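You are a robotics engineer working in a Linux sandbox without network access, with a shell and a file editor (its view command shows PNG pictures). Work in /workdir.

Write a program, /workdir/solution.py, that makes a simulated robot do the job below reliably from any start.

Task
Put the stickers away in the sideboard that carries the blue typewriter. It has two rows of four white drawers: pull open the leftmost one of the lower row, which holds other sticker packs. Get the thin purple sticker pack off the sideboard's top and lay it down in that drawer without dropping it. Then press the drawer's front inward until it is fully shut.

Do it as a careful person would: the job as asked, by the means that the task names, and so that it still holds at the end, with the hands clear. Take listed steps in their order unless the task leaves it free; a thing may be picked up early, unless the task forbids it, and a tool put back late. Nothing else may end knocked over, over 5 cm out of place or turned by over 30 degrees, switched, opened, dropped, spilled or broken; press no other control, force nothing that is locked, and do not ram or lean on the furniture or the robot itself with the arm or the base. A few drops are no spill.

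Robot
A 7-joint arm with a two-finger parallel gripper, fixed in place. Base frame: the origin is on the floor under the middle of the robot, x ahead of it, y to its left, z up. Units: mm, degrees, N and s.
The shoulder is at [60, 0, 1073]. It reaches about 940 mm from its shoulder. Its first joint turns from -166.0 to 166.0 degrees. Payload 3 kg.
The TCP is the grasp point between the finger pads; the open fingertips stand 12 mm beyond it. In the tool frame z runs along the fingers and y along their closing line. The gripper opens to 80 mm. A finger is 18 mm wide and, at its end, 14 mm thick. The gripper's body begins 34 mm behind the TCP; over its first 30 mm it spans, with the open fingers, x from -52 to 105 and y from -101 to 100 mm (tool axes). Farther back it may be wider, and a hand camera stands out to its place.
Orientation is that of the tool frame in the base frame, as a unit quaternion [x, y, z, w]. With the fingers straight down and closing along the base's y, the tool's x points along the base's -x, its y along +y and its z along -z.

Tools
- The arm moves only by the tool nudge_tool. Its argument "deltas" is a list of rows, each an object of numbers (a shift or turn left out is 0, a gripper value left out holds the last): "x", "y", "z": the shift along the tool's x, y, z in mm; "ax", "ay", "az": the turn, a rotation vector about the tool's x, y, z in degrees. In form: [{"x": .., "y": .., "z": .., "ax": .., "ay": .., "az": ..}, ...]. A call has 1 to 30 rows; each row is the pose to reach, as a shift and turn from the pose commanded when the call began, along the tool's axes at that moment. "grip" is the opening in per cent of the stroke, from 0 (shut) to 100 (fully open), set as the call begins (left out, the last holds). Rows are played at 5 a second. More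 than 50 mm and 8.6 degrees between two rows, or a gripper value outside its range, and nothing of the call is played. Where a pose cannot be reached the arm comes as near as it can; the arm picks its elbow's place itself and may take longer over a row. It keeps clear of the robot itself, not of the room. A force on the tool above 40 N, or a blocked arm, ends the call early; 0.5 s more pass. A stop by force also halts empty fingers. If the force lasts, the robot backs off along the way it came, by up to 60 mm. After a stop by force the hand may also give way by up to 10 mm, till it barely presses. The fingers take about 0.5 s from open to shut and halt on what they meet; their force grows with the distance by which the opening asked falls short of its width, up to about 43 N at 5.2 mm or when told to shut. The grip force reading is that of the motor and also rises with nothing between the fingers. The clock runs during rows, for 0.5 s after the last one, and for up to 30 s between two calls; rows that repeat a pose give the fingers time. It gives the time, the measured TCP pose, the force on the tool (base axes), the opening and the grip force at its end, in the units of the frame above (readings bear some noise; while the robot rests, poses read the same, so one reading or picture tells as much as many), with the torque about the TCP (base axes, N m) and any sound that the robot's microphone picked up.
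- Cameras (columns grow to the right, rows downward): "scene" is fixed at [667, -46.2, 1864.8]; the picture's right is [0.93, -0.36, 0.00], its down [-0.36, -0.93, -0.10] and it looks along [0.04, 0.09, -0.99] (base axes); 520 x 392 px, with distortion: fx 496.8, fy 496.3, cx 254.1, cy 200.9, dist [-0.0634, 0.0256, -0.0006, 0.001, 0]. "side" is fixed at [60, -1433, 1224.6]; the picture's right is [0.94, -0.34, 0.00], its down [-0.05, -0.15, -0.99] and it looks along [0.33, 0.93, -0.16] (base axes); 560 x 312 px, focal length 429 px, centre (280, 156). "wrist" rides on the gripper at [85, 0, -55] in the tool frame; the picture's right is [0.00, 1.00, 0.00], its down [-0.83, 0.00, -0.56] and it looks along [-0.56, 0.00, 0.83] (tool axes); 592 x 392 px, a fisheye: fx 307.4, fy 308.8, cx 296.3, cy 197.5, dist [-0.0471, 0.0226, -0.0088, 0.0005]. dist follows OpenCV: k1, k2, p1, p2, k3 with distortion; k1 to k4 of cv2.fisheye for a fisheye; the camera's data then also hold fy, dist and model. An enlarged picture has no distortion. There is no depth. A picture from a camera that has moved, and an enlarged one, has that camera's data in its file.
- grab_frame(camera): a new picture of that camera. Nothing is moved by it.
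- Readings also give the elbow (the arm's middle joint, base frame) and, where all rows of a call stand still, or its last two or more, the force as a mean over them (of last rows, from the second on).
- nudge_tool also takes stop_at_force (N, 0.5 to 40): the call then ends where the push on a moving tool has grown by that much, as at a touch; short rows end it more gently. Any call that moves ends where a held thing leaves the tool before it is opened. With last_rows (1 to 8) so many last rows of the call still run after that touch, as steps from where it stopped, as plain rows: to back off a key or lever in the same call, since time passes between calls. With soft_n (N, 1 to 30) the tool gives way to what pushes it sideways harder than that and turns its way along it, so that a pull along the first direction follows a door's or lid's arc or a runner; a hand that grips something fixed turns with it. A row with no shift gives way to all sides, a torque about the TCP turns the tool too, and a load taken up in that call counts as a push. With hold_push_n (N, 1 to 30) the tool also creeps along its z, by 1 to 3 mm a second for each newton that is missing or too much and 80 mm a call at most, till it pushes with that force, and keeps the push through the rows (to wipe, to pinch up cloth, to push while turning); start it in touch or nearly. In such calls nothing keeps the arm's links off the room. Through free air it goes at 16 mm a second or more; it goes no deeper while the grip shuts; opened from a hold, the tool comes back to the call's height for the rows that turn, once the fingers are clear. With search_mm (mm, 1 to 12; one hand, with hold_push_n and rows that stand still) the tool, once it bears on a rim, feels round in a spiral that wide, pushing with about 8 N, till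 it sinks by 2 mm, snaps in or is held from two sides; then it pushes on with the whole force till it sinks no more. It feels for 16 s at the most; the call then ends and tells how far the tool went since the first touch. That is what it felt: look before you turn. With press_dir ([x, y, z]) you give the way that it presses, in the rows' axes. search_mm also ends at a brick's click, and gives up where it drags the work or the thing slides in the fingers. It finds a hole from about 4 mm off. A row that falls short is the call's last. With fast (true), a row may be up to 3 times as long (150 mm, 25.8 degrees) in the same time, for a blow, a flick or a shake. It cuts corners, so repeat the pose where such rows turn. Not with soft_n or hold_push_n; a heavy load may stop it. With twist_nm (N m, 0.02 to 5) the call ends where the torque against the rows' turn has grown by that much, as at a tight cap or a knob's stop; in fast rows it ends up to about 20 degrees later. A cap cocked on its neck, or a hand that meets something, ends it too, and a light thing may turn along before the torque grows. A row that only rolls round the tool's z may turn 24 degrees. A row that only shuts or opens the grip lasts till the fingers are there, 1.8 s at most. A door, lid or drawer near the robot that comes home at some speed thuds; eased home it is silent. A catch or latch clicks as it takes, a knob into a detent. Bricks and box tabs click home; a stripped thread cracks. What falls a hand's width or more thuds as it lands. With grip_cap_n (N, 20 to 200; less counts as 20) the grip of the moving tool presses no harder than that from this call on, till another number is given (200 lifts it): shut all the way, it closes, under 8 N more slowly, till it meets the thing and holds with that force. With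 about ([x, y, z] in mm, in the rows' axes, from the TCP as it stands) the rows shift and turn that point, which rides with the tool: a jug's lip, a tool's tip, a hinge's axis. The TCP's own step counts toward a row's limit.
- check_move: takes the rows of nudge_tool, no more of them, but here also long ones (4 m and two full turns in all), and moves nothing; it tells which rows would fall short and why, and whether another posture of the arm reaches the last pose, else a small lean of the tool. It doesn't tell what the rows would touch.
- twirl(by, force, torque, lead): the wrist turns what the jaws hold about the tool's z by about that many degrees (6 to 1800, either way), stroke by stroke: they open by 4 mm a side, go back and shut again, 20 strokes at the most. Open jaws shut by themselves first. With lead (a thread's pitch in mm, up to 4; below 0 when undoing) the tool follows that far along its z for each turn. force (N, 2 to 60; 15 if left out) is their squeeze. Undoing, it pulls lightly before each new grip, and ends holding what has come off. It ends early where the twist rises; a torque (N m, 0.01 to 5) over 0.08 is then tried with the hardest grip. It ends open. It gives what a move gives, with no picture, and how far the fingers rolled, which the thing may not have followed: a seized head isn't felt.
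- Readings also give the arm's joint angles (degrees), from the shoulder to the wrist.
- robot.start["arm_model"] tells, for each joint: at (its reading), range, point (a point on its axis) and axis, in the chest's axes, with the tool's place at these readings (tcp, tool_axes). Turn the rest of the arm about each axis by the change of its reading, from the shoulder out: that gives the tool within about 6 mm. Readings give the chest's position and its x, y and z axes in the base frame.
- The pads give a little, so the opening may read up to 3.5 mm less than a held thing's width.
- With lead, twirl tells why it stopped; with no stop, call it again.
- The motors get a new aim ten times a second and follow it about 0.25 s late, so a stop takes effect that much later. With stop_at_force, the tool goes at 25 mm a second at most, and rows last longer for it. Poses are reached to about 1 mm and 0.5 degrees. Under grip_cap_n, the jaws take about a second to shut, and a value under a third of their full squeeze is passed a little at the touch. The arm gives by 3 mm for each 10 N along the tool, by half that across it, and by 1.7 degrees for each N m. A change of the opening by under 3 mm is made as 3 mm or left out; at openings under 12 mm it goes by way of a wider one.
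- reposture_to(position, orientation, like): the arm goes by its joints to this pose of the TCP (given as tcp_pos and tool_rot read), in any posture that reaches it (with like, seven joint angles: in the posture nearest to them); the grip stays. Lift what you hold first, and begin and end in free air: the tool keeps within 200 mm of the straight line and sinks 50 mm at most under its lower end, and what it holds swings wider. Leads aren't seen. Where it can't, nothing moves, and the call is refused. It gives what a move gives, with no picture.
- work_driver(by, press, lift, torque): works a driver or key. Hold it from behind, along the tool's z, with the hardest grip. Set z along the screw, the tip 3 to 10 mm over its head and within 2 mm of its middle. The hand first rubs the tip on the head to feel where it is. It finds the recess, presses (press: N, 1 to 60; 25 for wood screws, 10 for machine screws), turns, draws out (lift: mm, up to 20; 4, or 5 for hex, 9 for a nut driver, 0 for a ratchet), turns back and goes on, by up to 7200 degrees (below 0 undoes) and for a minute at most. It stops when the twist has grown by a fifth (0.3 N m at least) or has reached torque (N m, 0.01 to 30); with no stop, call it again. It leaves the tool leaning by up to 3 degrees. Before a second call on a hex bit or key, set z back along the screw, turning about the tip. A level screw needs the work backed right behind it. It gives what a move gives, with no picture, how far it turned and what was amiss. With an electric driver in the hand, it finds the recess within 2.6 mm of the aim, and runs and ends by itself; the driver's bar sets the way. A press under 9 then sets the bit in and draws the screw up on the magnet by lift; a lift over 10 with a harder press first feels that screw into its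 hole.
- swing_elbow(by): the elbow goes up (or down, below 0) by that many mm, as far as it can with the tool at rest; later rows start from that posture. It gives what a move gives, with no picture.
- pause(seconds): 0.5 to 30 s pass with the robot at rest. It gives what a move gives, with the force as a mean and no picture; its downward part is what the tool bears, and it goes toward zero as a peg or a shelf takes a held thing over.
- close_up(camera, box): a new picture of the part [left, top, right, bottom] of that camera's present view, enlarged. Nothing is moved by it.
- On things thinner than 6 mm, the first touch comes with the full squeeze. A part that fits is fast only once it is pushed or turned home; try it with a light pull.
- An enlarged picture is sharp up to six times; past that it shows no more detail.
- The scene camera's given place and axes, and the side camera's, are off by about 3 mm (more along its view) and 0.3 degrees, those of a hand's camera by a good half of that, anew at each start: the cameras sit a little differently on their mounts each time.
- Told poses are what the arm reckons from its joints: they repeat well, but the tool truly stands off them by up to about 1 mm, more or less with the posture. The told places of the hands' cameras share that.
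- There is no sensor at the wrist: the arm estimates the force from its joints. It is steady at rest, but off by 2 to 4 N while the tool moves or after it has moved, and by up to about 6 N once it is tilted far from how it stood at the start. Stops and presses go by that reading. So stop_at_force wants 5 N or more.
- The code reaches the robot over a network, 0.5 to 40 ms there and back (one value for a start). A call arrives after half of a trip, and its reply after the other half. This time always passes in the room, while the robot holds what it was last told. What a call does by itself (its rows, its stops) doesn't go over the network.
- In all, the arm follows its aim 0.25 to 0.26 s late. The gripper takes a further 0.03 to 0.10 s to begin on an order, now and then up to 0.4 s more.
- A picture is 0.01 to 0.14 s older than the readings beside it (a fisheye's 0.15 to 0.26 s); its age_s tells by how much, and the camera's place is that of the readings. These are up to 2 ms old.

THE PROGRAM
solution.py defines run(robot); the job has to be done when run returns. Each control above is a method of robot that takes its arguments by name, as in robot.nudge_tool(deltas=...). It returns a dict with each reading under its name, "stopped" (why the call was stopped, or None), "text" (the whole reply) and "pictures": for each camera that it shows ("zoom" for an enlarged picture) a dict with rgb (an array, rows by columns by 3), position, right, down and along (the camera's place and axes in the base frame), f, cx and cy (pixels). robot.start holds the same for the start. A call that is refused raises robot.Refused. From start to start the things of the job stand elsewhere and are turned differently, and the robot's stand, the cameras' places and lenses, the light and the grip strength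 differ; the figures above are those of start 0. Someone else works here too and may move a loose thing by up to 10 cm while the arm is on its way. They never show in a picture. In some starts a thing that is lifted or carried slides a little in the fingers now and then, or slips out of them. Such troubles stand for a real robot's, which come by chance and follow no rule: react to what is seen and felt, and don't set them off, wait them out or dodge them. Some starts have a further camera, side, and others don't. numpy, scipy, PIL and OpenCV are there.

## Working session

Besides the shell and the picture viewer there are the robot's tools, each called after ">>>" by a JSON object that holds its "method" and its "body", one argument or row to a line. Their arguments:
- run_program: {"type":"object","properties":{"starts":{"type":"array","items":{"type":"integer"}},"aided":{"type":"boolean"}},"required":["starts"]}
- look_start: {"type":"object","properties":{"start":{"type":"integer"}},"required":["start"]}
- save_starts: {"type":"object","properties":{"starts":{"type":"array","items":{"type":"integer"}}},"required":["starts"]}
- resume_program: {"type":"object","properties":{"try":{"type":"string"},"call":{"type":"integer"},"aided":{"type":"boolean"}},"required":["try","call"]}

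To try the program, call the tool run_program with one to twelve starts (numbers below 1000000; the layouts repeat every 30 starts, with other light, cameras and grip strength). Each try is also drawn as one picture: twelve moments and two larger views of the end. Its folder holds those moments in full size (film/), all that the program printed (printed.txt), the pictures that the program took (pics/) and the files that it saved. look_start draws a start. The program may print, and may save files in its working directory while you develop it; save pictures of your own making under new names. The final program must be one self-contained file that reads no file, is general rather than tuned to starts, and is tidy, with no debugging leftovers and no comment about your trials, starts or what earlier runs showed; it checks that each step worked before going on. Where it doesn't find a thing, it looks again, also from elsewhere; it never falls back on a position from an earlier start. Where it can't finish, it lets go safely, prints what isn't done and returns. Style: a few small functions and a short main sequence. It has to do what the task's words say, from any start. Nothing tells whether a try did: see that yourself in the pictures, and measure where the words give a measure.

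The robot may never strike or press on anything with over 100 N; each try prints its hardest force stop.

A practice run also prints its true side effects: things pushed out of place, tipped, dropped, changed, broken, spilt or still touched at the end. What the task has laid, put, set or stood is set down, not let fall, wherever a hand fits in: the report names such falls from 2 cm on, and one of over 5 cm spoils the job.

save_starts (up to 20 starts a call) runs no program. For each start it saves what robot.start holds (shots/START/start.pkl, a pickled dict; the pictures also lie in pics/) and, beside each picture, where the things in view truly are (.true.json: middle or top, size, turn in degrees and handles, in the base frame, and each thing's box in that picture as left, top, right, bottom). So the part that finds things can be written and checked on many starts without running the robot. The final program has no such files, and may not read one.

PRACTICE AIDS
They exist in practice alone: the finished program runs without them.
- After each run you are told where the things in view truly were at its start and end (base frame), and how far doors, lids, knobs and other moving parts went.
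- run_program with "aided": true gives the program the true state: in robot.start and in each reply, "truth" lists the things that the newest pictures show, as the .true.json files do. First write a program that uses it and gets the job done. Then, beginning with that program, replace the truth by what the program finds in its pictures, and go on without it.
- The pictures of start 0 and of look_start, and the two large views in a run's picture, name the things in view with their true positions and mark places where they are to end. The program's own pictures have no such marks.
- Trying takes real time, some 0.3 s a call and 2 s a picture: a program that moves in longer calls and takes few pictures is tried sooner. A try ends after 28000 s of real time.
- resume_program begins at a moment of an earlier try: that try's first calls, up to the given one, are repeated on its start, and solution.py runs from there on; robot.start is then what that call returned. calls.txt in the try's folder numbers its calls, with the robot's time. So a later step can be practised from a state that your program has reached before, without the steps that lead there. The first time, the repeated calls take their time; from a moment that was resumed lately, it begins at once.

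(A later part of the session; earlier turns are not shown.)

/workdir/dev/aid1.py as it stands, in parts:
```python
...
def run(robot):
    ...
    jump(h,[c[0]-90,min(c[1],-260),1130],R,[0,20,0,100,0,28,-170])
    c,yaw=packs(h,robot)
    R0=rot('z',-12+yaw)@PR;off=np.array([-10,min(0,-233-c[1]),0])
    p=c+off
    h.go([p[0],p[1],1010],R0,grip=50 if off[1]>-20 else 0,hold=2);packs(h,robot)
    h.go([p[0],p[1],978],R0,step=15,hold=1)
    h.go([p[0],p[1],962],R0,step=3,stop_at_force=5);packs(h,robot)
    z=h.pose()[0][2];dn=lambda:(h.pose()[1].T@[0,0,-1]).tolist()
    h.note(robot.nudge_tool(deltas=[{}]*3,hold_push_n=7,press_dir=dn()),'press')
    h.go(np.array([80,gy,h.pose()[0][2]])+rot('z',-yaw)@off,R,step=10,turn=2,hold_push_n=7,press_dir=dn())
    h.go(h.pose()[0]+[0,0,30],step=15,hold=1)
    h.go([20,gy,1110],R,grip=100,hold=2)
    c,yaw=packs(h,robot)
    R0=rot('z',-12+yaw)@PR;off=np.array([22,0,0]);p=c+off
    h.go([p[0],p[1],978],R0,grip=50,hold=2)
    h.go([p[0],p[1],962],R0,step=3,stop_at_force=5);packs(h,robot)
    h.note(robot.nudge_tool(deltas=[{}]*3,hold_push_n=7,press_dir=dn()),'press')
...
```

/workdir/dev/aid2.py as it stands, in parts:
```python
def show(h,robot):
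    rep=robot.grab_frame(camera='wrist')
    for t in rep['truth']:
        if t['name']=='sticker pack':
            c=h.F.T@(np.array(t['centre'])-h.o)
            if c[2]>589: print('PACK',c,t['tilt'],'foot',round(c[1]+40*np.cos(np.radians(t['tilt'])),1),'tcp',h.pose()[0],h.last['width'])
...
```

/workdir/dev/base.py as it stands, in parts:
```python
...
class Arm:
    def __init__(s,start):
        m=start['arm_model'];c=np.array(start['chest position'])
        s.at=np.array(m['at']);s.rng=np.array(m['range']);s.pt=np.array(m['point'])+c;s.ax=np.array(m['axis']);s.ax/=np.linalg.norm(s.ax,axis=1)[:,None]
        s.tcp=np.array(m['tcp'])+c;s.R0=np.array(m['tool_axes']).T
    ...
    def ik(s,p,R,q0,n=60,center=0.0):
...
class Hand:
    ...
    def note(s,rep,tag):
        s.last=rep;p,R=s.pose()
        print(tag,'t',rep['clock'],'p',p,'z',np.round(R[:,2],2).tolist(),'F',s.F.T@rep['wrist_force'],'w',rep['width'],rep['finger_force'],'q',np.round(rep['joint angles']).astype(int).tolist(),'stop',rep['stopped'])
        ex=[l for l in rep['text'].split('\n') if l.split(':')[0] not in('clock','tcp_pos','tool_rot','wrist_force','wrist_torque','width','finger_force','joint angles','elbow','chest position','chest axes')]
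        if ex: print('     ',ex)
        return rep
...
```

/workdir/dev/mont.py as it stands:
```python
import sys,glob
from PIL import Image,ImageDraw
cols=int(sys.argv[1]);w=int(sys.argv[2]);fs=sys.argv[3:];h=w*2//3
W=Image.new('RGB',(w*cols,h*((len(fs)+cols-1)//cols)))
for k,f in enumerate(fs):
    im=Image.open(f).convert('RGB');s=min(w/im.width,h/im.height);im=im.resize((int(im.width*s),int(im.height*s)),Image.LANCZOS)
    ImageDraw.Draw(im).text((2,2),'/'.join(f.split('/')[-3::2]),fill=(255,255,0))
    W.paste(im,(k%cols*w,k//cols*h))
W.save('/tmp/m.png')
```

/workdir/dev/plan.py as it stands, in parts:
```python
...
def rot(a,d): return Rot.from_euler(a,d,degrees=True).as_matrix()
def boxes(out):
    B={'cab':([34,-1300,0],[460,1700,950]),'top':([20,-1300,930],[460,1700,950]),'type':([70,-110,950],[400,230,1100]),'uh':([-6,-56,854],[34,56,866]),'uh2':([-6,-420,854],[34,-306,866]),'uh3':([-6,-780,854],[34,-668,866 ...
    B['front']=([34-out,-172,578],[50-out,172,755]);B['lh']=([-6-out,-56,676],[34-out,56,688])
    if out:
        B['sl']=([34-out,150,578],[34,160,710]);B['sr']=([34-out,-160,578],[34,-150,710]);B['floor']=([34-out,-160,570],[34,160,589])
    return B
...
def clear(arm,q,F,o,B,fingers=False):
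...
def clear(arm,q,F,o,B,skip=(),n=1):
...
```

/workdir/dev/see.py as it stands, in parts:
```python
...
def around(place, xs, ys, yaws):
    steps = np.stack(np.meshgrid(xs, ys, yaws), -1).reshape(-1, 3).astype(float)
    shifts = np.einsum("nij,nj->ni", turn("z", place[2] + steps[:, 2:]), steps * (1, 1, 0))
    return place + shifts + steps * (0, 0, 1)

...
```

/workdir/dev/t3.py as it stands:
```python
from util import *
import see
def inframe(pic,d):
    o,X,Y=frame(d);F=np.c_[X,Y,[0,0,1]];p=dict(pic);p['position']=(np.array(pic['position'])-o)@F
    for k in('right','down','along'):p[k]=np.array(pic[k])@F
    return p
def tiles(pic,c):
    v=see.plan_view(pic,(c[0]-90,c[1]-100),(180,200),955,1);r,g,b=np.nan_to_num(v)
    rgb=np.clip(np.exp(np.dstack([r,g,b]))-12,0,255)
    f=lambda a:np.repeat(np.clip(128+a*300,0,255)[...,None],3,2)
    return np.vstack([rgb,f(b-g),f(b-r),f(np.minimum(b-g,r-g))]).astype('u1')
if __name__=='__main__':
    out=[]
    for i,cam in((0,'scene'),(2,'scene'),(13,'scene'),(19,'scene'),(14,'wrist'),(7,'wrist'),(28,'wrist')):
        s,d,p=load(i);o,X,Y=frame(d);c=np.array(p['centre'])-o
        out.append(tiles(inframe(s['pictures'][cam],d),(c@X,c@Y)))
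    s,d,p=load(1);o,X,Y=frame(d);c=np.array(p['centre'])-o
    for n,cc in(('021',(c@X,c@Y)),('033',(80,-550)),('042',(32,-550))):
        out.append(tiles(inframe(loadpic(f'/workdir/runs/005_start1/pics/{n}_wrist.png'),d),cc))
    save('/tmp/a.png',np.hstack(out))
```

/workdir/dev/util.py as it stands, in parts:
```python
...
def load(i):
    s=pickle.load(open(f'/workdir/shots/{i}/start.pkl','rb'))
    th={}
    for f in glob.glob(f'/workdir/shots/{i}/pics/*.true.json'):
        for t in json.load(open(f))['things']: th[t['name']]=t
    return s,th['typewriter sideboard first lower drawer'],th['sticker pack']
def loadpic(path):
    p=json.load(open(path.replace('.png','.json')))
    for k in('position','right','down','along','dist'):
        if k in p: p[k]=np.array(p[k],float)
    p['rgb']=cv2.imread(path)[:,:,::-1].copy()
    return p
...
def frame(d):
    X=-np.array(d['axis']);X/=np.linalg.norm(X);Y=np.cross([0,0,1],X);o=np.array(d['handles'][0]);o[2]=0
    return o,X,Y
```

```bash
cd /workdir/dev; cat > main.py <<'E'
"""Put the purple sticker pack away in the lower left drawer of the typewriter's sideboard.

The pack is too thin to pinch off the top, so it is slid part way over the front edge and taken by its faces.
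Once the sideboard is found, all places are in its frame: the origin is on the floor under the handle of the shut
drawer, x points into the sideboard, y to the left and z up. A "place" is (x, y, turn about z).
"""
import cv2
import numpy as np
from scipy.spatial.transform import Rotation

# The furniture's build (mm). The first three columns belong to the unit that adjoins on the left.
EDGE_X, FRONT_X = 20, 34
TOP_Z, RAIL_Z, HANDLE_Z, UPPER_HANDLE_Z, DRAWER_FLOOR_Z = 950, 577, 682, 860, 584
COLUMNS_Y = (1106, 744, 382, 0, -362, -724, -1086)
PACK_Z = TOP_Z + 5

OPEN = 256  # how far the drawer is pulled out
PICK_X = EDGE_X + 11  # the pack's middle when it overhangs enough to be taken, and still lies safely
REACH = 850  # from the shoulder to fingertips that press on the top
WOOD, PURPLE = (3, 0, -3), (0, -4, 4)  # weights of log red, green and blue that bring these colours out


class Unfinished(Exception):
    """A step of the job could not be done."""


def turn(axis, degrees):
    return Rotation.from_euler(axis, degrees, degrees=True).as_matrix()


# Stances: the tool's axes, and joint angles near which the arm has room (the first counts from the tool's bearing).
DOWN = np.diag([-1.0, 1.0, -1.0])
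LEVEL = np.array([[0.0, 0.0, 1.0], [1.0, 0.0, 0.0], [0.0, 1.0, 0.0]])
SURVEY = turn("y", -15) @ DOWN, (0, 0, 0, 125, -14, 44, 48)
AT_DRAWER = turn("y", 15) @ LEVEL, (15, 18, 0, 144, -115, 67, -105)
ON_PACK = turn("z", -12) @ turn("y", -35) @ turn("z", 180) @ DOWN, (0, 20, 0, 100, 0, 28, -170)
AT_EDGE = LEVEL, (-40, 14, 35, 133, 146, 56, -79)
LAYING = turn("x", 22) @ DOWN, (-25, 24, 24, 108, 15, 38, 22)


# ---------------------------------------------------------------- seeing

def sample(picture, points, weights):
    """A weighted sum of the log colours that the picture shows at these points; NaN where they are out of view."""
    offset = points - picture["position"]
    x, y, z = (offset @ picture[axis] for axis in ("right", "down", "along"))
    radius = np.hypot(x, y) + 1e-9
    angle = np.minimum(np.arctan2(radius, z), 1.05)
    k = np.asarray(picture.get("dist", np.zeros(5)))
    r, terms = (angle, k[:4]) if picture.get("model") == "fisheye" else (np.tan(angle), k[[0, 1, 4]])
    scale = r * np.polyval([*terms[::-1], 1], r * r) / radius
    u = np.where(angle < 1.05, picture["cx"] + picture["f"] * x * scale, -9)
    v = picture["cy"] + picture.get("fy", picture["f"]) * y * scale
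    image = np.log(cv2.GaussianBlur(picture["rgb"].astype("f"), (0, 0), 0.8) + 12) @ np.float32(weights)
    return cv2.remap(image, u.astype("f"), v.astype("f"), cv2.INTER_LINEAR, borderValue=np.nan)


def patches(picture, corner, size, z, step, *tests):
    """Outlines (x, y), largest first, of the parts of a level area whose colour passes each (weights, least) test."""
    x, y = np.meshgrid(*(np.arange(low, low + span, step) for low, span in zip(corner, size)))
    points = np.dstack([x, y, np.full(x.shape, z)])
    mask = np.all([sample(picture, points, weights) > least for weights, least in tests], axis=0)
    mask = cv2.morphologyEx(mask.astype("u1"), cv2.MORPH_CLOSE, np.ones((5, 5)))
    outlines = cv2.findContours(mask, cv2.RETR_EXTERNAL, cv2.CHAIN_APPROX_NONE)[0]
    outlines = [np.float32(outline[:, 0] * step + corner) for outline in outlines]
    return sorted((o for o in outlines if cv2.contourArea(o) > 2500), key=cv2.contourArea, reverse=True)


def around(place, xs, ys, turns):
    """All places that differ from this one by these shifts (along their own axes) and turns."""
    steps = np.stack(np.meshgrid(xs, ys, turns), axis=-1).reshape(-1, 3)
    shifts = np.einsum("nij,nj->ni", turn("z", place[2] + steps[:, 2:]), steps * (1, 1, 0))
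    return place + shifts + steps * (0, 0, 1)


def best_place(picture, colour, marks, places):
    """The place where the marks (pairs of a point on the colour and one beside it) match best, and how well."""
    points = np.reshape(marks, (-1, 3)) @ turn("z", places[:, 2:]).transpose(0, 2, 1)
    seen = sample(picture, points + (places * (1, 1, 0))[:, None], colour)
    scores = np.nansum(np.tanh(seen[:, ::2] - seen[:, 1::2]), axis=1) / len(marks)
    return places[scores.argmax()], scores.max()


def refine(picture, colour, marks, place, degrees_per_mm):
    for step in (3, 2, 1, 0.5):
        span = np.arange(-3, 4) * step
        place, score = best_place(picture, colour, marks, around(place, span, span, span * degrees_per_mm))
    return place, score


def rail_marks(gap):
    """The wooden top and the rail that bound the white fronts above and below."""
    return [mark for y in range(-700, 701, 35) for mark in (
        [(EDGE_X, y, TOP_Z - 20 + gap), (EDGE_X, y, TOP_Z - 20 - gap)],
        [(FRONT_X, y, RAIL_Z - 10), (FRONT_X, y, RAIL_Z + gap)])]


def handle_marks(y, z):
    bar = [[(0, y + d, z), (10 * s, y + d, z + 10 * s)] for d in range(-35, 36, 14) for s in (-1, 1)]
    legs = [[(x, y + d, z), (x, y + d + 14 * s, z)] for x in (14, 24) for d in (-51, 51) for s in (-1, 1)]
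    return bar + legs


def front_marks():
    """The rails, and the posts and handles of every column."""
    marks = rail_marks(10)
    for y in COLUMNS_Y:
        marks += [[(FRONT_X, y + 181 * s, z), (FRONT_X, y + 161 * s, z)] for z in range(600, 920, 30) for s in (-1, 1)]
        marks += handle_marks(y, HANDLE_Z) + handle_marks(y, UPPER_HANDLE_Z)
    return marks


def pack_marks(z):
    """The pack's outline and the line between its purple field and its white header."""
    marks = []
    for gap in (1.2, 2.5):
        marks += [[(s * (40 - gap), y, z), (s * (40 + gap), y, z)] for y in range(-55, 56, 10) for s in (-1, 1)]
        marks += [[(x, y - s * gap, z), (x, y + s * gap, z)]
                  for x in range(-35, 36, 10) for y, s in ((-60, -1), (40, 1), (60, 1))]
    return marks


def find_typewriter(picture, corner, size):
    """The outline of the largest teal thing over that part of the top, or None."""
    found = patches(picture, corner, size, TOP_Z, 4, ((-1, 0, 1), 0.25), ((-1, 1, 0), 0.15))
    return found[0] if found else None


def find_sideboard(picture, typewriter):
    """The place of the sideboard on which that point (x, y) lies, or None."""
    place = np.r_[typewriter, 0]
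    place, _ = best_place(picture, WOOD, rail_marks(25), around(place, range(-560, -20, 8), [0], range(-80, 81, 2)))
    place, _ = best_place(picture, WOOD, rail_marks(10), around(place, range(-20, 21, 4), [0], np.linspace(-3, 3, 13)))
    place, _ = best_place(picture, WOOD, front_marks(), around(place, (-6, 0, 6), range(-180, 1200, 4), [0]))
    place, score = refine(picture, WOOD, front_marks(), place, 0.1)
    return place if score > 0.2 else None


def drawer_out(picture):
    """How far the drawer stands out, going by its handle."""
    place, score = best_place(picture, WOOD, handle_marks(0, HANDLE_Z), around(np.zeros(3), range(-270, 9), [0], [0]))
    if score < 0.3:
        raise Unfinished("the drawer's handle is not to be seen")
    return -place[0]


def find_pack(picture, corner=(-40, -1280), size=(500, 1480), z=PACK_Z):
    """The place of the purple pack where it lies flat in that area (by default on the top), or None."""
    best, best_score = None, 0.3
    for outline in patches(picture, corner, size, z, 2, ((0, -1, 1), 0.1), ((1, -1, 0), 0))[:4]:
        middle, _, angle = cv2.minAreaRect(outline)
        for start in around(np.r_[middle, angle], [0], [10], (0, 90, 180, 270)):
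            place, score = refine(picture, PURPLE, pack_marks(z), start, 0.7)
            if score > best_score:
                best, best_score = place, score
    return best


# ---------------------------------------------------------------- moving

class Hand:
    """The gripper and the cameras, moved and read in a frame that can be set on the sideboard."""

    def __init__(self, robot):
        self.robot, self.reading = robot, robot.start
        self.origin, self.axes = np.zeros(3), np.eye(3)

    def set_frame(self, place):
        self.origin = self.origin + self.axes @ (place * (1, 1, 0))
        self.axes = self.axes @ turn("z", place[2])

    def local(self, point):
        return (np.asarray(point) - self.origin) @ self.axes

    @property
    def position(self):
        return self.local(self.reading["tcp_pos"])

    @property
    def rotation(self):
        return self.axes.T @ Rotation.from_quat(self.reading["tool_rot"]).as_matrix()

    @property
    def shoulder(self):
        return self.local(self.robot.start["arm_model"]["point"][1] + np.asarray(self.reading["chest position"]))

    def holds(self, thinnest, thickest):
        return thinnest < self.reading["width"] < thickest and self.reading["finger_force"] > 5

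    def look(self, camera="wrist"):
        picture = dict(self.robot.grab_frame(camera=camera)["pictures"][camera])
        picture.update({axis: np.asarray(picture[axis]) @ self.axes for axis in ("right", "down", "along")})
        picture["position"] = self.local(picture["position"])
        return picture

    def stay(self, **options):
        """Stand still while the fingers move or a push builds up."""
        self.reading = self.robot.nudge_tool(deltas=[{}] * 3, **options)

    def reach(self, target, rotation=None, step=40, **options):
        """Move straight, by at most step mm a row. Tells whether the tool got there."""
        rotation = self.rotation if rotation is None else rotation
        for _ in range(4):
            shift = (target - self.position) @ self.rotation
            twist = Rotation.from_matrix(self.rotation.T @ rotation).as_rotvec(degrees=True)
            count = int(max(np.linalg.norm(shift) / step, np.linalg.norm(twist) / min(8, step / 3))) + 1
            shares = np.minimum(np.arange(1, min(count + 2, 30) + 1) / count, 1)
            rows = [dict(zip(("x", "y", "z", "ax", "ay", "az"), (np.r_[shift, twist] * s).tolist())) for s in shares]
            self.reading = self.robot.nudge_tool(deltas=rows, **options)
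            miss = np.linalg.norm(target - self.position)
            if self.reading["stopped"] or miss < 2:
                break
        return miss < 6 and not self.reading["stopped"]

    def move(self, target, rotation=None, **options):
        if not self.reach(target, rotation, **options):
            raise Unfinished(f"the hand did not get to its place ({self.reading['stopped'] or 'out of reach'})")

    def jump(self, target, stance):
        """Go by the joints into another stance."""
        rotation, posture = stance
        position = self.origin + self.axes @ target
        bearing = np.degrees(np.arctan2(position[1], position[0] - 60))
        self.reading = self.robot.reposture_to(
            position=position.tolist(), orientation=Rotation.from_matrix(self.axes @ rotation).as_quat().tolist(),
            like=[float(bearing + posture[0]), *posture[1:]])
        if self.reading["stopped"]:
            raise Unfinished(f"the arm was stopped on its way ({self.reading['stopped']})")
        self.stay()

    def touch_down(self, lowest):
        """Sink until something bears the tool; a touch counts when it is felt twice at one height."""
        x, y, last = self.position + (0, 0, 10)
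        while not self.reach((x, y, lowest), step=3, stop_at_force=5):
            if last - self.position[2] < 1.5:
                return True
            last = self.position[2]
        return False


# ---------------------------------------------------------------- the steps of the job

def locate_sideboard(hand):
    """Set the hand's frame on the sideboard that carries the typewriter."""
    for bearing in (None, 0, 35, -35, 70):
        if bearing is not None:
            hand.jump(turn("z", bearing) @ (420, 0, 1250), (turn("z", bearing) @ SURVEY[0], SURVEY[1]))
        view = hand.look()
        outlines = [find_typewriter(picture, (0, -1400), (1700, 2800)) for picture in (hand.look("scene"), view)]
        typewriter = next((outline.mean(axis=0) for outline in outlines if outline is not None), None)
        place = None if typewriter is None else find_sideboard(view, typewriter)
        if place is not None:
            break
    else:
        raise Unfinished("the typewriter's sideboard was not found")
    hand.set_frame(place)
    typewriter = hand.local(np.r_[typewriter, 0])[:2]
    for x, z in ((-230, 1050), (-290, 1120)):
        hand.jump((x, min(typewriter[1] - 60, -30), z), SURVEY)
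        place = find_sideboard(hand.look(), typewriter)
        if place is not None:
            return hand.set_frame(place)
    raise Unfinished("the drawers could not be made out")


def open_drawer(hand):
    viewpoint = (-310, 0, 850)
    hand.jump(viewpoint, AT_DRAWER)
    out = drawer_out(hand.look())
    for _ in range(3):
        hand.move((-out - 80, 0, HANDLE_Z + 8), grip=50)
        hand.move((2 - out, 0, HANDLE_Z), step=15)
        hand.stay(grip=0)
        if hand.holds(7, 16):
            hand.reach((2 - OPEN, 0, HANDLE_Z), step=12)
        hand.stay(grip=50)
        hand.move((min(hand.position[0] - 45, -200), 0, HANDLE_Z + 8), step=20)
        hand.move((viewpoint[0], 0, HANDLE_Z + 20))
        hand.move(viewpoint)
        out = drawer_out(hand.look())
        if out > OPEN - 8:
            return hand.move((-200, 0, 1080), grip=100)
    raise Unfinished("the drawer did not open")


def locate_pack(hand, guess):
    """Look down on the top, first over the guess and then all along it. Gives the pack's place and the picture."""
    sweep = [(x, y) for x in (60, 150) for y in (-280, -500, -720)]
    for x, y in ([] if guess is None else [guess[:2]]) + sweep:
        hand.reach((min(x - 55, 70), min(y, -280), 1115), ON_PACK[0], grip=100)
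        picture = hand.look()
        pack = find_pack(picture)
        if pack is not None:
            return pack, picture
    raise Unfinished("the pack is not to be seen on the top")


def press_point(hand, pack, picture):
    """Where to press: behind the pack's middle, unless the typewriter is in the way or the arm is too short."""
    point = pack[:2] + (22, 0)
    typewriter = find_typewriter(picture, (EDGE_X, pack[1]), (pack[0] + 40, 400))
    if typewriter is not None:
        point[1] = min(point[1], typewriter[:, 1].min() - 122)
    arm = point - hand.shoulder[:2]
    point -= arm * max(0, 1 - REACH / np.linalg.norm(arm))
    axes = turn("z", pack[2])[:2, :2]
    return pack[:2] + axes @ np.clip((point - pack[:2]) @ axes, (-28, -48), (28, 48))


def drag_pack(hand, pack, point, goal_y):
    """Press on the pack and slide it toward the edge, squaring it up. Gives the place where it should then lie."""
    skew = (pack[2] + 90) % 180 - 90
    twist = np.clip(-skew, -25, 25)
    offset = point - pack[:2]
    straight = abs(skew) < 12 and offset[0] > 15 and abs(offset[1]) < 15
    goal = np.array([PICK_X if straight else EDGE_X + 65, goal_y, pack[2] + twist])
    rotation = turn("z", -max(twist, 0)) @ ON_PACK[0]
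    hand.move((*point, PACK_Z + 55), rotation, grip=50 if abs(offset[1]) < 20 else 0)
    hand.move((*point, PACK_Z + 24), step=15)
    touched = hand.touch_down(TOP_Z + 8)
    seen, score = refine(hand.look(), PURPLE, pack_marks(PACK_Z), pack, 0.7)
    if touched and score > 0.2 and np.linalg.norm((seen - pack)[:2]) < 9:
        push = {"hold_push_n": 7, "press_dir": (-hand.rotation[2]).tolist()}
        hand.stay(**push)
        end = goal * (1, 1, 0) + turn("z", twist) @ (hand.position - seen * (1, 1, 0))
        hand.reach(end, turn("z", twist) @ rotation, step=8, **push)
    else:
        goal = pack
    hand.move(hand.position + (0, 0, 35), step=15)
    return goal


def slide_pack_to_edge(hand):
    """Bring the pack to overhang the edge, at a spot where the level hand can take it. Gives its place."""
    goal_y = hand.shoulder[1] - 220
    pack = find_pack(hand.look("scene"))
    hand.jump((0, goal_y + 100, 1130), ON_PACK)
    for _ in range(9):
        pack, picture = locate_pack(hand, pack)
        skew = (pack[2] + 90) % 180 - 90
        if pack[0] < PICK_X + 5 and abs(pack[1] - goal_y) < 40 and abs(skew) < 7:
            return pack
        pack = drag_pack(hand, pack, press_point(hand, pack, picture), goal_y)
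    raise Unfinished("the pack could not be slid to the edge")


def pick_pack(hand, pack):
    """Take the overhanging pack by its faces. Tells whether it is held."""
    y, z = pack[1], TOP_Z + 3
    hand.jump((-70, y, 1020), AT_EDGE)
    seen = find_pack(hand.look())
    if seen is not None and np.linalg.norm((seen - pack)[:2]) < 20:
        hand.move((-45, y, z), grip=40)
        hand.move((pack[0] - 28, y, z), step=8)
        hand.stay(grip=0)
        hand.move(hand.position + (0, 0, 20), step=8)
        hand.move((-110, y, 1010), step=25)
    return hand.holds(1, 8)


def set_down(hand, lowest):
    """Stand the leaning pack on its edge, then ease the lower finger away from under it until it lies flat."""
    hand.touch_down(lowest)
    start = hand.position
    hand.stay(grip=25)
    hand.move(start + (0, -6, 0), step=3, grip=50)
    for shift in ((0, -24, -8), (0, -36, -28), (0, -48, -28)):
        hand.reach(start + shift, step=4, stop_at_force=8)
    hand.move(start + (0, -20, 14), step=15)


def lay_pack(hand):
    """Carry the pack into the open drawer and lay it down. Tells whether it lies there."""
    hand.jump((-130, 45, 960), LAYING)
    way = [(-98, 45, 780), (-90, 45, 720), (-75, 45, 675)]
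    for point in way:
        hand.move(point, step=15)
    if hand.holds(1, 8):
        set_down(hand, DRAWER_FLOOR_Z + 45)
    for x, _, z in way[1::-1]:
        hand.move((x, 30, z), step=20)
    hand.stay(grip=100)
    lies = find_pack(hand.look(), (-230, -160), (330, 320), DRAWER_FLOOR_Z + 9) is not None
    hand.move((-200, 0, 950))
    return lies


def shut_drawer(hand):
    """Press the front home with shut fingers, above the handle, and draw straight back."""
    z, home = HANDLE_Z + 36, FRONT_X - 14.5
    hand.jump((-300, 0, 870), AT_DRAWER)
    hand.move((-300, 0, z), grip=0)
    hand.move((-260, 0, z), step=20)
    hand.reach((home - 15, 0, z), step=10)
    for force in (12, 25, 38):
        hand.reach((home + 12, 0, z), step=1.2, stop_at_force=force)
        if hand.position[0] > home - 4:
            break
    shut = hand.position[0] > home - 4
    hand.move(hand.position - (110, 0, 0), step=25)
    if not shut:
        raise Unfinished("the drawer did not shut")


def run(robot):
    hand = Hand(robot)
    try:
        locate_sideboard(hand)
        open_drawer(hand)
        for _ in range(4):
            if pick_pack(hand, slide_pack_to_edge(hand)) and lay_pack(hand):
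                break
            hand.move((-150, hand.position[1], 1100))
        else:
            raise Unfinished("the pack is not in the drawer")
        shut_drawer(hand)
    except (Unfinished, robot.Refused) as trouble:
        print("Not done:", trouble)
E
cat > log.py <<'E'


# ==== dev logging
import sys as _s
np.set_printoptions(precision=1,suppress=True,linewidth=200)
_log=open('log.txt','w')
def _p(*a): print(*a,file=_log,flush=True)
_H=[None]
def _truth(rep):
    h=_H[0]
    for t in rep.get('truth',[]) or []:
        if t['name']=='sticker pack' : _p('      TRUE pack',h.local(t['centre']),round(t['yaw']-np.degrees(np.arctan2(h.axes[1,0],h.axes[0,0])),1),t['tilt'])
        if t['name'].endswith('first lower drawer'):
            X=-np.array(t['axis'])@h.axes;_p('      TRUE handle',h.local(t['handles'][0]),round(np.degrees(np.arctan2(X[1],X[0])),2))
class _R:
    def __init__(s,r): s.r=r;s.start=r.start;s.Refused=r.Refused;s.n=0
    def __getattr__(s,k):
        def f(**kw):
            s.n+=1;rep=getattr(s.r,k)(**kw);h=_H[0]
            fr=_s._getframe(1);names=[]
            while fr and fr.f_code.co_name!='run': names.append(fr.f_code.co_name);fr=fr.f_back
            names=[n for n in names if n not in('move','g','reach','<listcomp>')][::-1]
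            if k=='grab_frame': _p(s.n,'/'.join(names),kw['camera']);_truth(rep);return rep
            ex=[l[:90] for l in rep['text'].split('\n') if l.split(':')[0] not in('clock','tcp_pos','tool_rot','wrist_force','wrist_torque','width','finger_force','joint angles','elbow','chest position','chest axes') and not l.startswith(('joints allow','stopped in'))]
            _p(s.n,'/'.join(names),'t',rep['clock'],h.local(rep['tcp_pos']),'F',np.array(rep['wrist_force'])@h.axes,'w',rep['width'],rep['finger_force'],np.round(rep['joint angles']).astype(int).tolist(),(rep['stopped'] or '')[:60],*ex)
            return rep
        return f
_i=Hand.__init__
def _init(s,r): _H[0]=s;_i(s,r)
Hand.__init__=_init
def _wrap(n,show):
    f=globals()[n]
    def g(*a,**k):
        r=f(*a,**k);show(n,r);return r
    globals()[n]=g
for _n in('find_sideboard','drawer_out','find_pack','press_point'): _wrap(_n,lambda n,r:_p('   =',n,r))
_wrap('refine',lambda n,r:_p('     refine',r[0],round(float(r[1]),2)) if r[1]>.17 else None)
_run=run
def run(robot): _run(_R(robot))
E
cat > t6.py <<'E'
from util import *
from t3 import inframe
import main as m,os,time
np.set_printoptions(precision=1,suppress=True,linewidth=160)
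sc=[0];r0=m.refine
def rf(*a):
    r=r0(*a);sc[0]=max(sc[0],r[1]);return r
m.refine=rf
def err(place,d):
    o,X,Y=frame(d);e=np.r_[place[:2],0]-o
    return np.array([e@X,e@Y,place[2]-np.degrees(np.arctan2(X[1],X[0]))])
for i in sorted(map(int,os.listdir('/workdir/shots'))):
    s,d,p=load(i);o,X,Y=frame(d);c=np.array(p['centre'])-o;c=np.array([c@X,c@Y,-5]);r=[];t=time.time()
    for cam in('scene','wrist'):
        tw=m.find_typewriter(s['pictures'][cam],(0,-1400),(1700,2800));sc[0]=0
        pl=None if tw is None else m.find_sideboard(s['pictures']['wrist'],tw.mean(0));r+=[None if pl is None else err(pl,d),round(float(sc[0]),2)]
    sc[0]=0;pl=m.find_pack(inframe(s['pictures']['scene'],d))
    print(i,*r,None if pl is None else (pl-c+180)%360-180,round(float(sc[0]),2),round(time.time()-t,1))
s,d,p=load(1)
for n in('005','007','013','090'): print(n,m.best_place(inframe(loadpic(f'/workdir/runs/005_start1/pics/{n}_wrist.png'),d),m.WOOD,m.handle_marks(0,682),m.around(np.zeros(3),range(-270,9),[0],[0])))
print(s['arm_model']['point'][1])
E
python t6.py
```

```text
0 [-4.5 -3.1  0.3] 0.52 [-4.5 -3.5  0.3] 0.52 [-3.7  4.   0.4] 0.52 0.7
1 [-1.7 -1.4  0.2] 0.5 [ -4.4 361.5   0.3] 0.39 [ 3.3  0.7 -0.4] 0.55 0.6
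2 [-1.8  2.2 -0.1] 0.48 [ -2.7 363.9   0. ] 0.34 [  4.6 -10.2   0.2] 0.46 0.6
3 [-4.   2.6  0. ] 0.57 [-4.1  2.6  0. ] 0.57 [ 8.   1.  -0.2] 0.41 0.6
4 [-1.4 -2.3 -0.2] 0.38 [-1.4 -2.6 -0.2] 0.38 [-5.1 -0.9  0.1] 0.5 0.6
5 [-3.3 -3.7  0. ] 0.4 [ -4.3 359.4   0.1] 0.31 [ 0.9 -1.7 -0.3] 0.35 0.6
6 [-3.   3.5  0. ] 0.38 None 0.0 [-2.8  1.8 -0.2] 0.48 0.4
7 [-1.1 -2.1  0.1] 0.45 [ -2.4 360.2   0.2] 0.35 [ 2.4 -2.6  0.1] 0.38 0.6
8 [-1.6 -2.9 -0.3] 0.5 [ -2.2 359.2  -0.2] 0.39 [2.6 1.4 0.8] 0.44 0.6
9 [-4.  -1.1 -0.1] 0.5 [-4.  -1.2 -0.1] 0.5 [0.9 3.5 0.2] 0.51 0.5
10 [ 4.   1.5 -0.2] 0.41 [ 3.9  1.4 -0.2] 0.41 [ 1.3  0.3 -0.1] 0.39 0.5
11 [-0.4 -2.4 -0.1] 0.55 [-0.5 -2.7 -0.1] 0.55 [-2.   2.7  0.2] 0.38 0.5
12 [-0.7  1.8  0.1] 0.57 [-1.1  1.6  0.1] 0.57 [ 2.7 -1.5 -0.2] 0.52 0.6
13 [-3.7 -4.7  0.1] 0.52 [-3.5 -4.6  0.1] 0.52 [-5.6 -5.5 -0.3] 0.39 0.5
14 [-3.4 -2.4  0. ] 0.33 [ -5.9 360.    0.1] 0.26 [-3.8  0.4  0. ] 0.53 0.5
15 [-0.3  0.   0. ] 0.49 [-0.6 -0.1  0. ] 0.49 [ 1.9 -3.3  0.3] 0.44 0.6
16 [-3.8 -2.9 -0.1] 0.55 [-3.6 -2.8 -0.1] 0.55 [-3.4 -1.1 -0.2] 0.42 0.5
17 [-1.1  3.5 -0.1] 0.51 [-1.1  3.8 -0.1] 0.51 [ 2.9 -3.3  0.7] 0.51 0.5
18 [ 2.1 -5.7 -0.1] 0.55 [ 1.9 -6.  -0.1] 0.55 [-3.6 -4.1  0.2] 0.45 0.5
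19 [-3.  -3.6  0. ] 0.46 [-3.2 -3.4  0. ] 0.46 [-0.6 -1.8 -0.7] 0.37 0.6
20 [-0.8  1.2 -0.1] 0.48 [-1.   1.3 -0.1] 0.48 [ 5.   3.6 -0. ] 0.47 0.5
21 [-1.5 -0.4 -0.1] 0.51 [-1.6 -0.8 -0.1] 0.51 [-1.3 -6.2  0.6] 0.38 0.5
22 [-3.9 -4.  -0.1] 0.54 [-3.8 -3.5 -0.1] 0.54 [-2.4  0.3  0.2] 0.56 0.5
23 [-2.5 -4.  -0.1] 0.58 [-2.6 -4.2 -0.1] 0.58 [-6.  -1.7  0.2] 0.46 0.6
24 [ 0.6  0.1 -0.1] 0.47 [ 0.1 -0.2 -0.1] 0.47 [ 1.1  2.4 -0. ] 0.56 0.5
25 [-3.3  2.1  0.1] 0.52 [-3.3  2.   0.1] 0.52 [-1.4 -6.2 -0.2] 0.53 0.5
26 [-1.9 -0.9  0. ] 0.53 [-1.9 -1.   0. ] 0.53 [-0.9  5.8 -0.6] 0.49 0.6
27 [-0.1 -0.9 -0.1] 0.51 [ -1.1 362.    0.1] 0.36 [-4.9 -1.6  0.3] 0.34 0.6
28 [-0.6  1.1 -0.1] 0.46 [ -0.6 363.1   0. ] 0.32 [ 0.5 -1.  -0.5] 0.38 0.5
29 [-2.6 -1.8 -0.1] 0.55 [-2.5 -1.7 -0.1] 0.55 [-3.6 -2.2  0.2] 0.43 0.5
30 [-2.5  3.3 -0.2] 0.51 [-2.5  3.3 -0.2] 0.51 [-1.8 -3.9  0.2] 0.53 0.5
31 [-0.8 -2.  -0.3] 0.46 [-0.6 -2.1 -0.3] 0.46 [-5.3  3.7  0. ] 0.52 0.6
34 [ 3.7 -3.3 -0.2] 0.34 None 0.0 [-0.3  4.3  0. ] 0.52 0.3
36 [-4.2 -0.7 -0.3] 0.42 [-4.  -0.5 -0.3] 0.42 [-4.8  3.8  0. ] 0.55 0.5
40 [ 6.6  0.6 -0.2] 0.35 [ 6.3  0.7 -0.2] 0.35 [ 0.  -1.3 -0.2] 0.53 0.5
43 [-1.3 -4.2 -0.2] 0.52 [-1.5 -4.5 -0.1] 0.52 [-1.4  3.2 -0.2] 0.53 0.5
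44 [ 1.1 -2.2 -0.2] 0.52 [ 1.  -2.2 -0.2] 0.52 [ 2.6  3.9 -0. ] 0.39 0.5
46 [ 2.7  1.6 -0.1] 0.53 [ 3.   1.8 -0.1] 0.53 [1.8 2.1 0.2] 0.44 0.5
48 [-2.2 -3.3 -0.2] 0.52 [-2.3 -3.6 -0.2] 0.52 [8.7 2.7 0.2] 0.56 0.5
49 [-0.2  0.2  0. ] 0.39 None 0.0 [0.5 3.3 0.2] 0.47 0.3
005 (array([4., 0., 0.]), np.float32(0.9100256))
007 (array([-9.,  0.,  0.]), np.float32(0.73523146))
013 (array([-255.,    0.,    0.]), np.float32(0.58534795))
090 (array([-246.,    0.,    0.]), np.float32(0.89850414))
[60.0, 0.0, 0.0]
```

```bash
cd /workdir/dev; cat > t7.py <<'E'
from plan import *
DOWN=axes([0,0,-1],[-1,0,0]);L=rot('x',22)@DOWN
for i in (1,8,19,24,26,5):
    s,d,pk=load(i);o,X,Y=frame(d);F=np.c_[X,Y,[0,0,1]];arm=Arm(s);B=boxes(260)
    P=o+F@[-130,45,960];q,e=arm.ik(P,F@L,[np.degrees(np.arctan2(P[1],P[0]-60))-25,24,24,108,15,38,22]);print(i)
    for z in (900,860,820,780,750,720,700,680,654,626):
        row=[]
        for x in range(-130,-50,8):
            y=45 if z>630 else 0
            q2,e=arm.ik(o+F@[x,y,z],F@L,q);c=clear(arm,q2,F,o,B,skip=('hand-floor',))
            row.append((c[0],x,c[1]))
        q=q2;print('  ',z,' '.join(f'{r[0]:3}' for r in row),max(row))
E
python t7.py | head -46
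```

```text
1
   900  81  74  67  60  54  48  43  38  34  26 (81, -130, 'l7-top')
   860  74  66  58  50  42  34  26  18  10   2 (74, -130, 'l7-top')
   820  61  55  50  45  41  34  26  18  10   2 (61, -130, 'l7-uh')
   780  48  40  32  24  16   8   0  -2  -2  -2 (48, -130, 'l7-uh')
   750  27  25  25  24  16   8   0  -4  -4  -4 (27, -130, 'hand-front')
   720   9   1  -5  -1   7  15  22  22  14   6 (22, -74, 'l7-uh')
   700   9   1  -7  -1   7  15  23  22  14   6 (23, -82, 'hand-front')
   680   9   1  -7  -1   7  15  23  22  14   6 (23, -82, 'hand-front')
   654  -4  -1  -7  -1   7  15  23  22  14   6 (23, -82, 'hand-front')
   626   0  -4  -7  -1   2  10  13  18  19  16 (19, -66, 'hand-sr')
8
   900  81  74  67  60  54  48  43  38  34  26 (81, -130, 'l7-top')
   860  74  66  58  50  42  34  26  18  10   2 (74, -130, 'l7-top')
   820  61  55  50  45  41  34  26  18  10   2 (61, -130, 'l7-uh')
   780  48  40  32  24  16   8   0  -2  -2  -2 (48, -130, 'l7-uh')
   750  27  25  25  24  16   8   0  -4  -4  -4 (27, -130, 'hand-front')
   720   9   1  -5  -1   7  15  22  22  14   6 (22, -74, 'l7-uh')
   700   9   1  -7  -1   7  15  23  22  14   6 (23, -82, 'hand-front')
   680   9   1  -7  -1   7  15  23  22  14   6 (23, -82, 'hand-front')
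   654  -4  -1  -7  -1   7  15  23  22  14   6 (23, -82, 'hand-front')
   626  -1  -5  -7  -1   3  10  13  19  19  16 (19, -66, 'hand-sr')
19
   900  81  74  67  60  54  48  43  38  34  26 (81, -130, 'l7-top')
   860  74  66  58  50  42  34  26  18  10   2 (74, -130, 'l7-top')
   820  61  55  50  45  41  34  26  18  10   2 (61, -130, 'l7-uh')
   780  48  40  32  24  16   8   0  -2  -2  -2 (48, -130, 'l7-uh')
   750  27  25  25  24  16   8   0  -4  -4  -4 (27, -130, 'hand-front')
   720   9   1  -5  -1   7  15  22  22  14   6 (22, -74, 'l7-uh')
   700   9   1  -7  -1   7  15  23  22  14   6 (23, -82, 'hand-front')
   680   9   1  -7  -1   7  15  23  22  14   6 (23, -82, 'hand-front')
   654  -4  -1  -7  -1   7  15  23  22  14   6 (23, -82, 'hand-front')
   626  -1  -6  -7  -1   3  11  15  19  19  16 (19, -66, 'hand-sr')
24
   900  81  74  67  60  54  48  43  38  34  26 (81, -130, 'l7-top')
   860  74  66  58  50  42  34  26  18  10   2 (74, -130, 'l7-top')
   820  61  55  50  45  41  34  26  18  10   2 (61, -130, 'l7-uh')
   780  48  40  32  24  16   8   0  -2  -2  -2 (48, -130, 'l7-uh')
   750  27  25  25  24  16   8   0  -4  -4  -4 (27, -130, 'hand-front')
   720   9   1  -5  -1   7  15  22  22  15   7 (22, -74, 'l7-uh')
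   700   9   1  -7  -1   7  15  23  22  14   6 (23, -82, 'hand-front')
   680   9   1  -7  -1   7  15  23  22  14   6 (23, -82, 'hand-front')
   654  -4  -1  -7  -1   7  15  23  23  15   7 (23, -74, 'l7-uh')
   626  -3  -3  -7  -1   5   8  12  18  19  16 (19, -66, 'hand-sr')
26
   900  81  74  67  60  54  48  43  38  34  26 (81, -130, 'l7-top')
```

```bash
cd /workdir/dev; sed -i 's/for z in (900.*/for z in range(800,690,-8):/; s/range(-130,-50,8)/range(-122,-62,4)/; s/(1,8,19,24,26,5)/(1,)/' t7.py; python t7.py; python mont.py 3 592 ../runs/005_start1/pics/06[0-9]_*.png ../runs/005_start1/pics/07[0-2]_*.png; ls ../runs/005_start1/pics | grep png | tr '\n' ' '
```

```text
1
   800  44  40  37  33  30  27  24  22  20  18  18  18  18  18  18 (44, -122, 'l7-uh')
   792  41  37  34  30  26  22  19  16  13  11  10  10  10  10  10 (41, -122, 'l7-uh')
   784  40  36  32  28  24  20  16  12   8   4   2   2   2   2   2 (40, -122, 'l7-uh')
   776  40  36  32  28  24  20  16  12   8   4   0  -4  -6  -6  -6 (40, -122, 'l7-uh')
   768  40  36  32  28  24  20  16  12   8   4   2   2   2   2   2 (40, -122, 'l7-uh')
   760  35  35  33  29  25  21  17  13  10   7   6   6   6   6   6 (35, -118, 'hand-front')
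   752  27  27  27  27  24  20  16  12   8   4   0  -2  -2  -2  -2 (27, -110, 'hand-front')
   744  19  19  19  19  19  20  16  12   8   4   0  -2  -2  -2  -2 (20, -102, 'hand-front')
   736  11  11  11  11  11  12  13  13  10   7   6   6   6   6   6 (13, -94, 'l7-uh')
   728   3   3   3   3   3   4   8  11  15  15  14  14  14  14  14 (15, -86, 'l7-uh')
   720   1  -3  -5  -5  -1   3   7  11  15  19  22  22  22  18  14 (22, -74, 'l7-uh')
   712   1  -3  -7  -5  -1   3   7  11  15  19  23  26  22  18  14 (26, -78, 'l7-uh')
   704   1  -3  -7  -5  -1   3   7  11  15  19  23  26  22  18  14 (26, -78, 'l7-uh')
   696   1  -3  -7  -5  -1   3   7  11  15  19  23  26  22  18  14 (26, -78, 'l7-uh')
000_scene.png 000_side.png 000_wrist.png 002_wrist.png 005_wrist.png 007_wrist.png 013_wrist.png 021_wrist.png 023_wrist.png 026_wrist.png 033_wrist.png 036_wrist.png 042_wrist.png 045_wrist.png 047_wrist.png 049_wrist.png 050_side.png 053_wrist.png 055_scene.png 057_wrist.png 060_wrist.png 061_side.png 067_wrist.png 068_side.png 069_scene.png 071_wrist.png 073_wrist.png 075_wrist.png 078_wrist.png 079_side.png 081_wrist.png 086_wrist.png 090_wrist.png 097_wrist.png 
```

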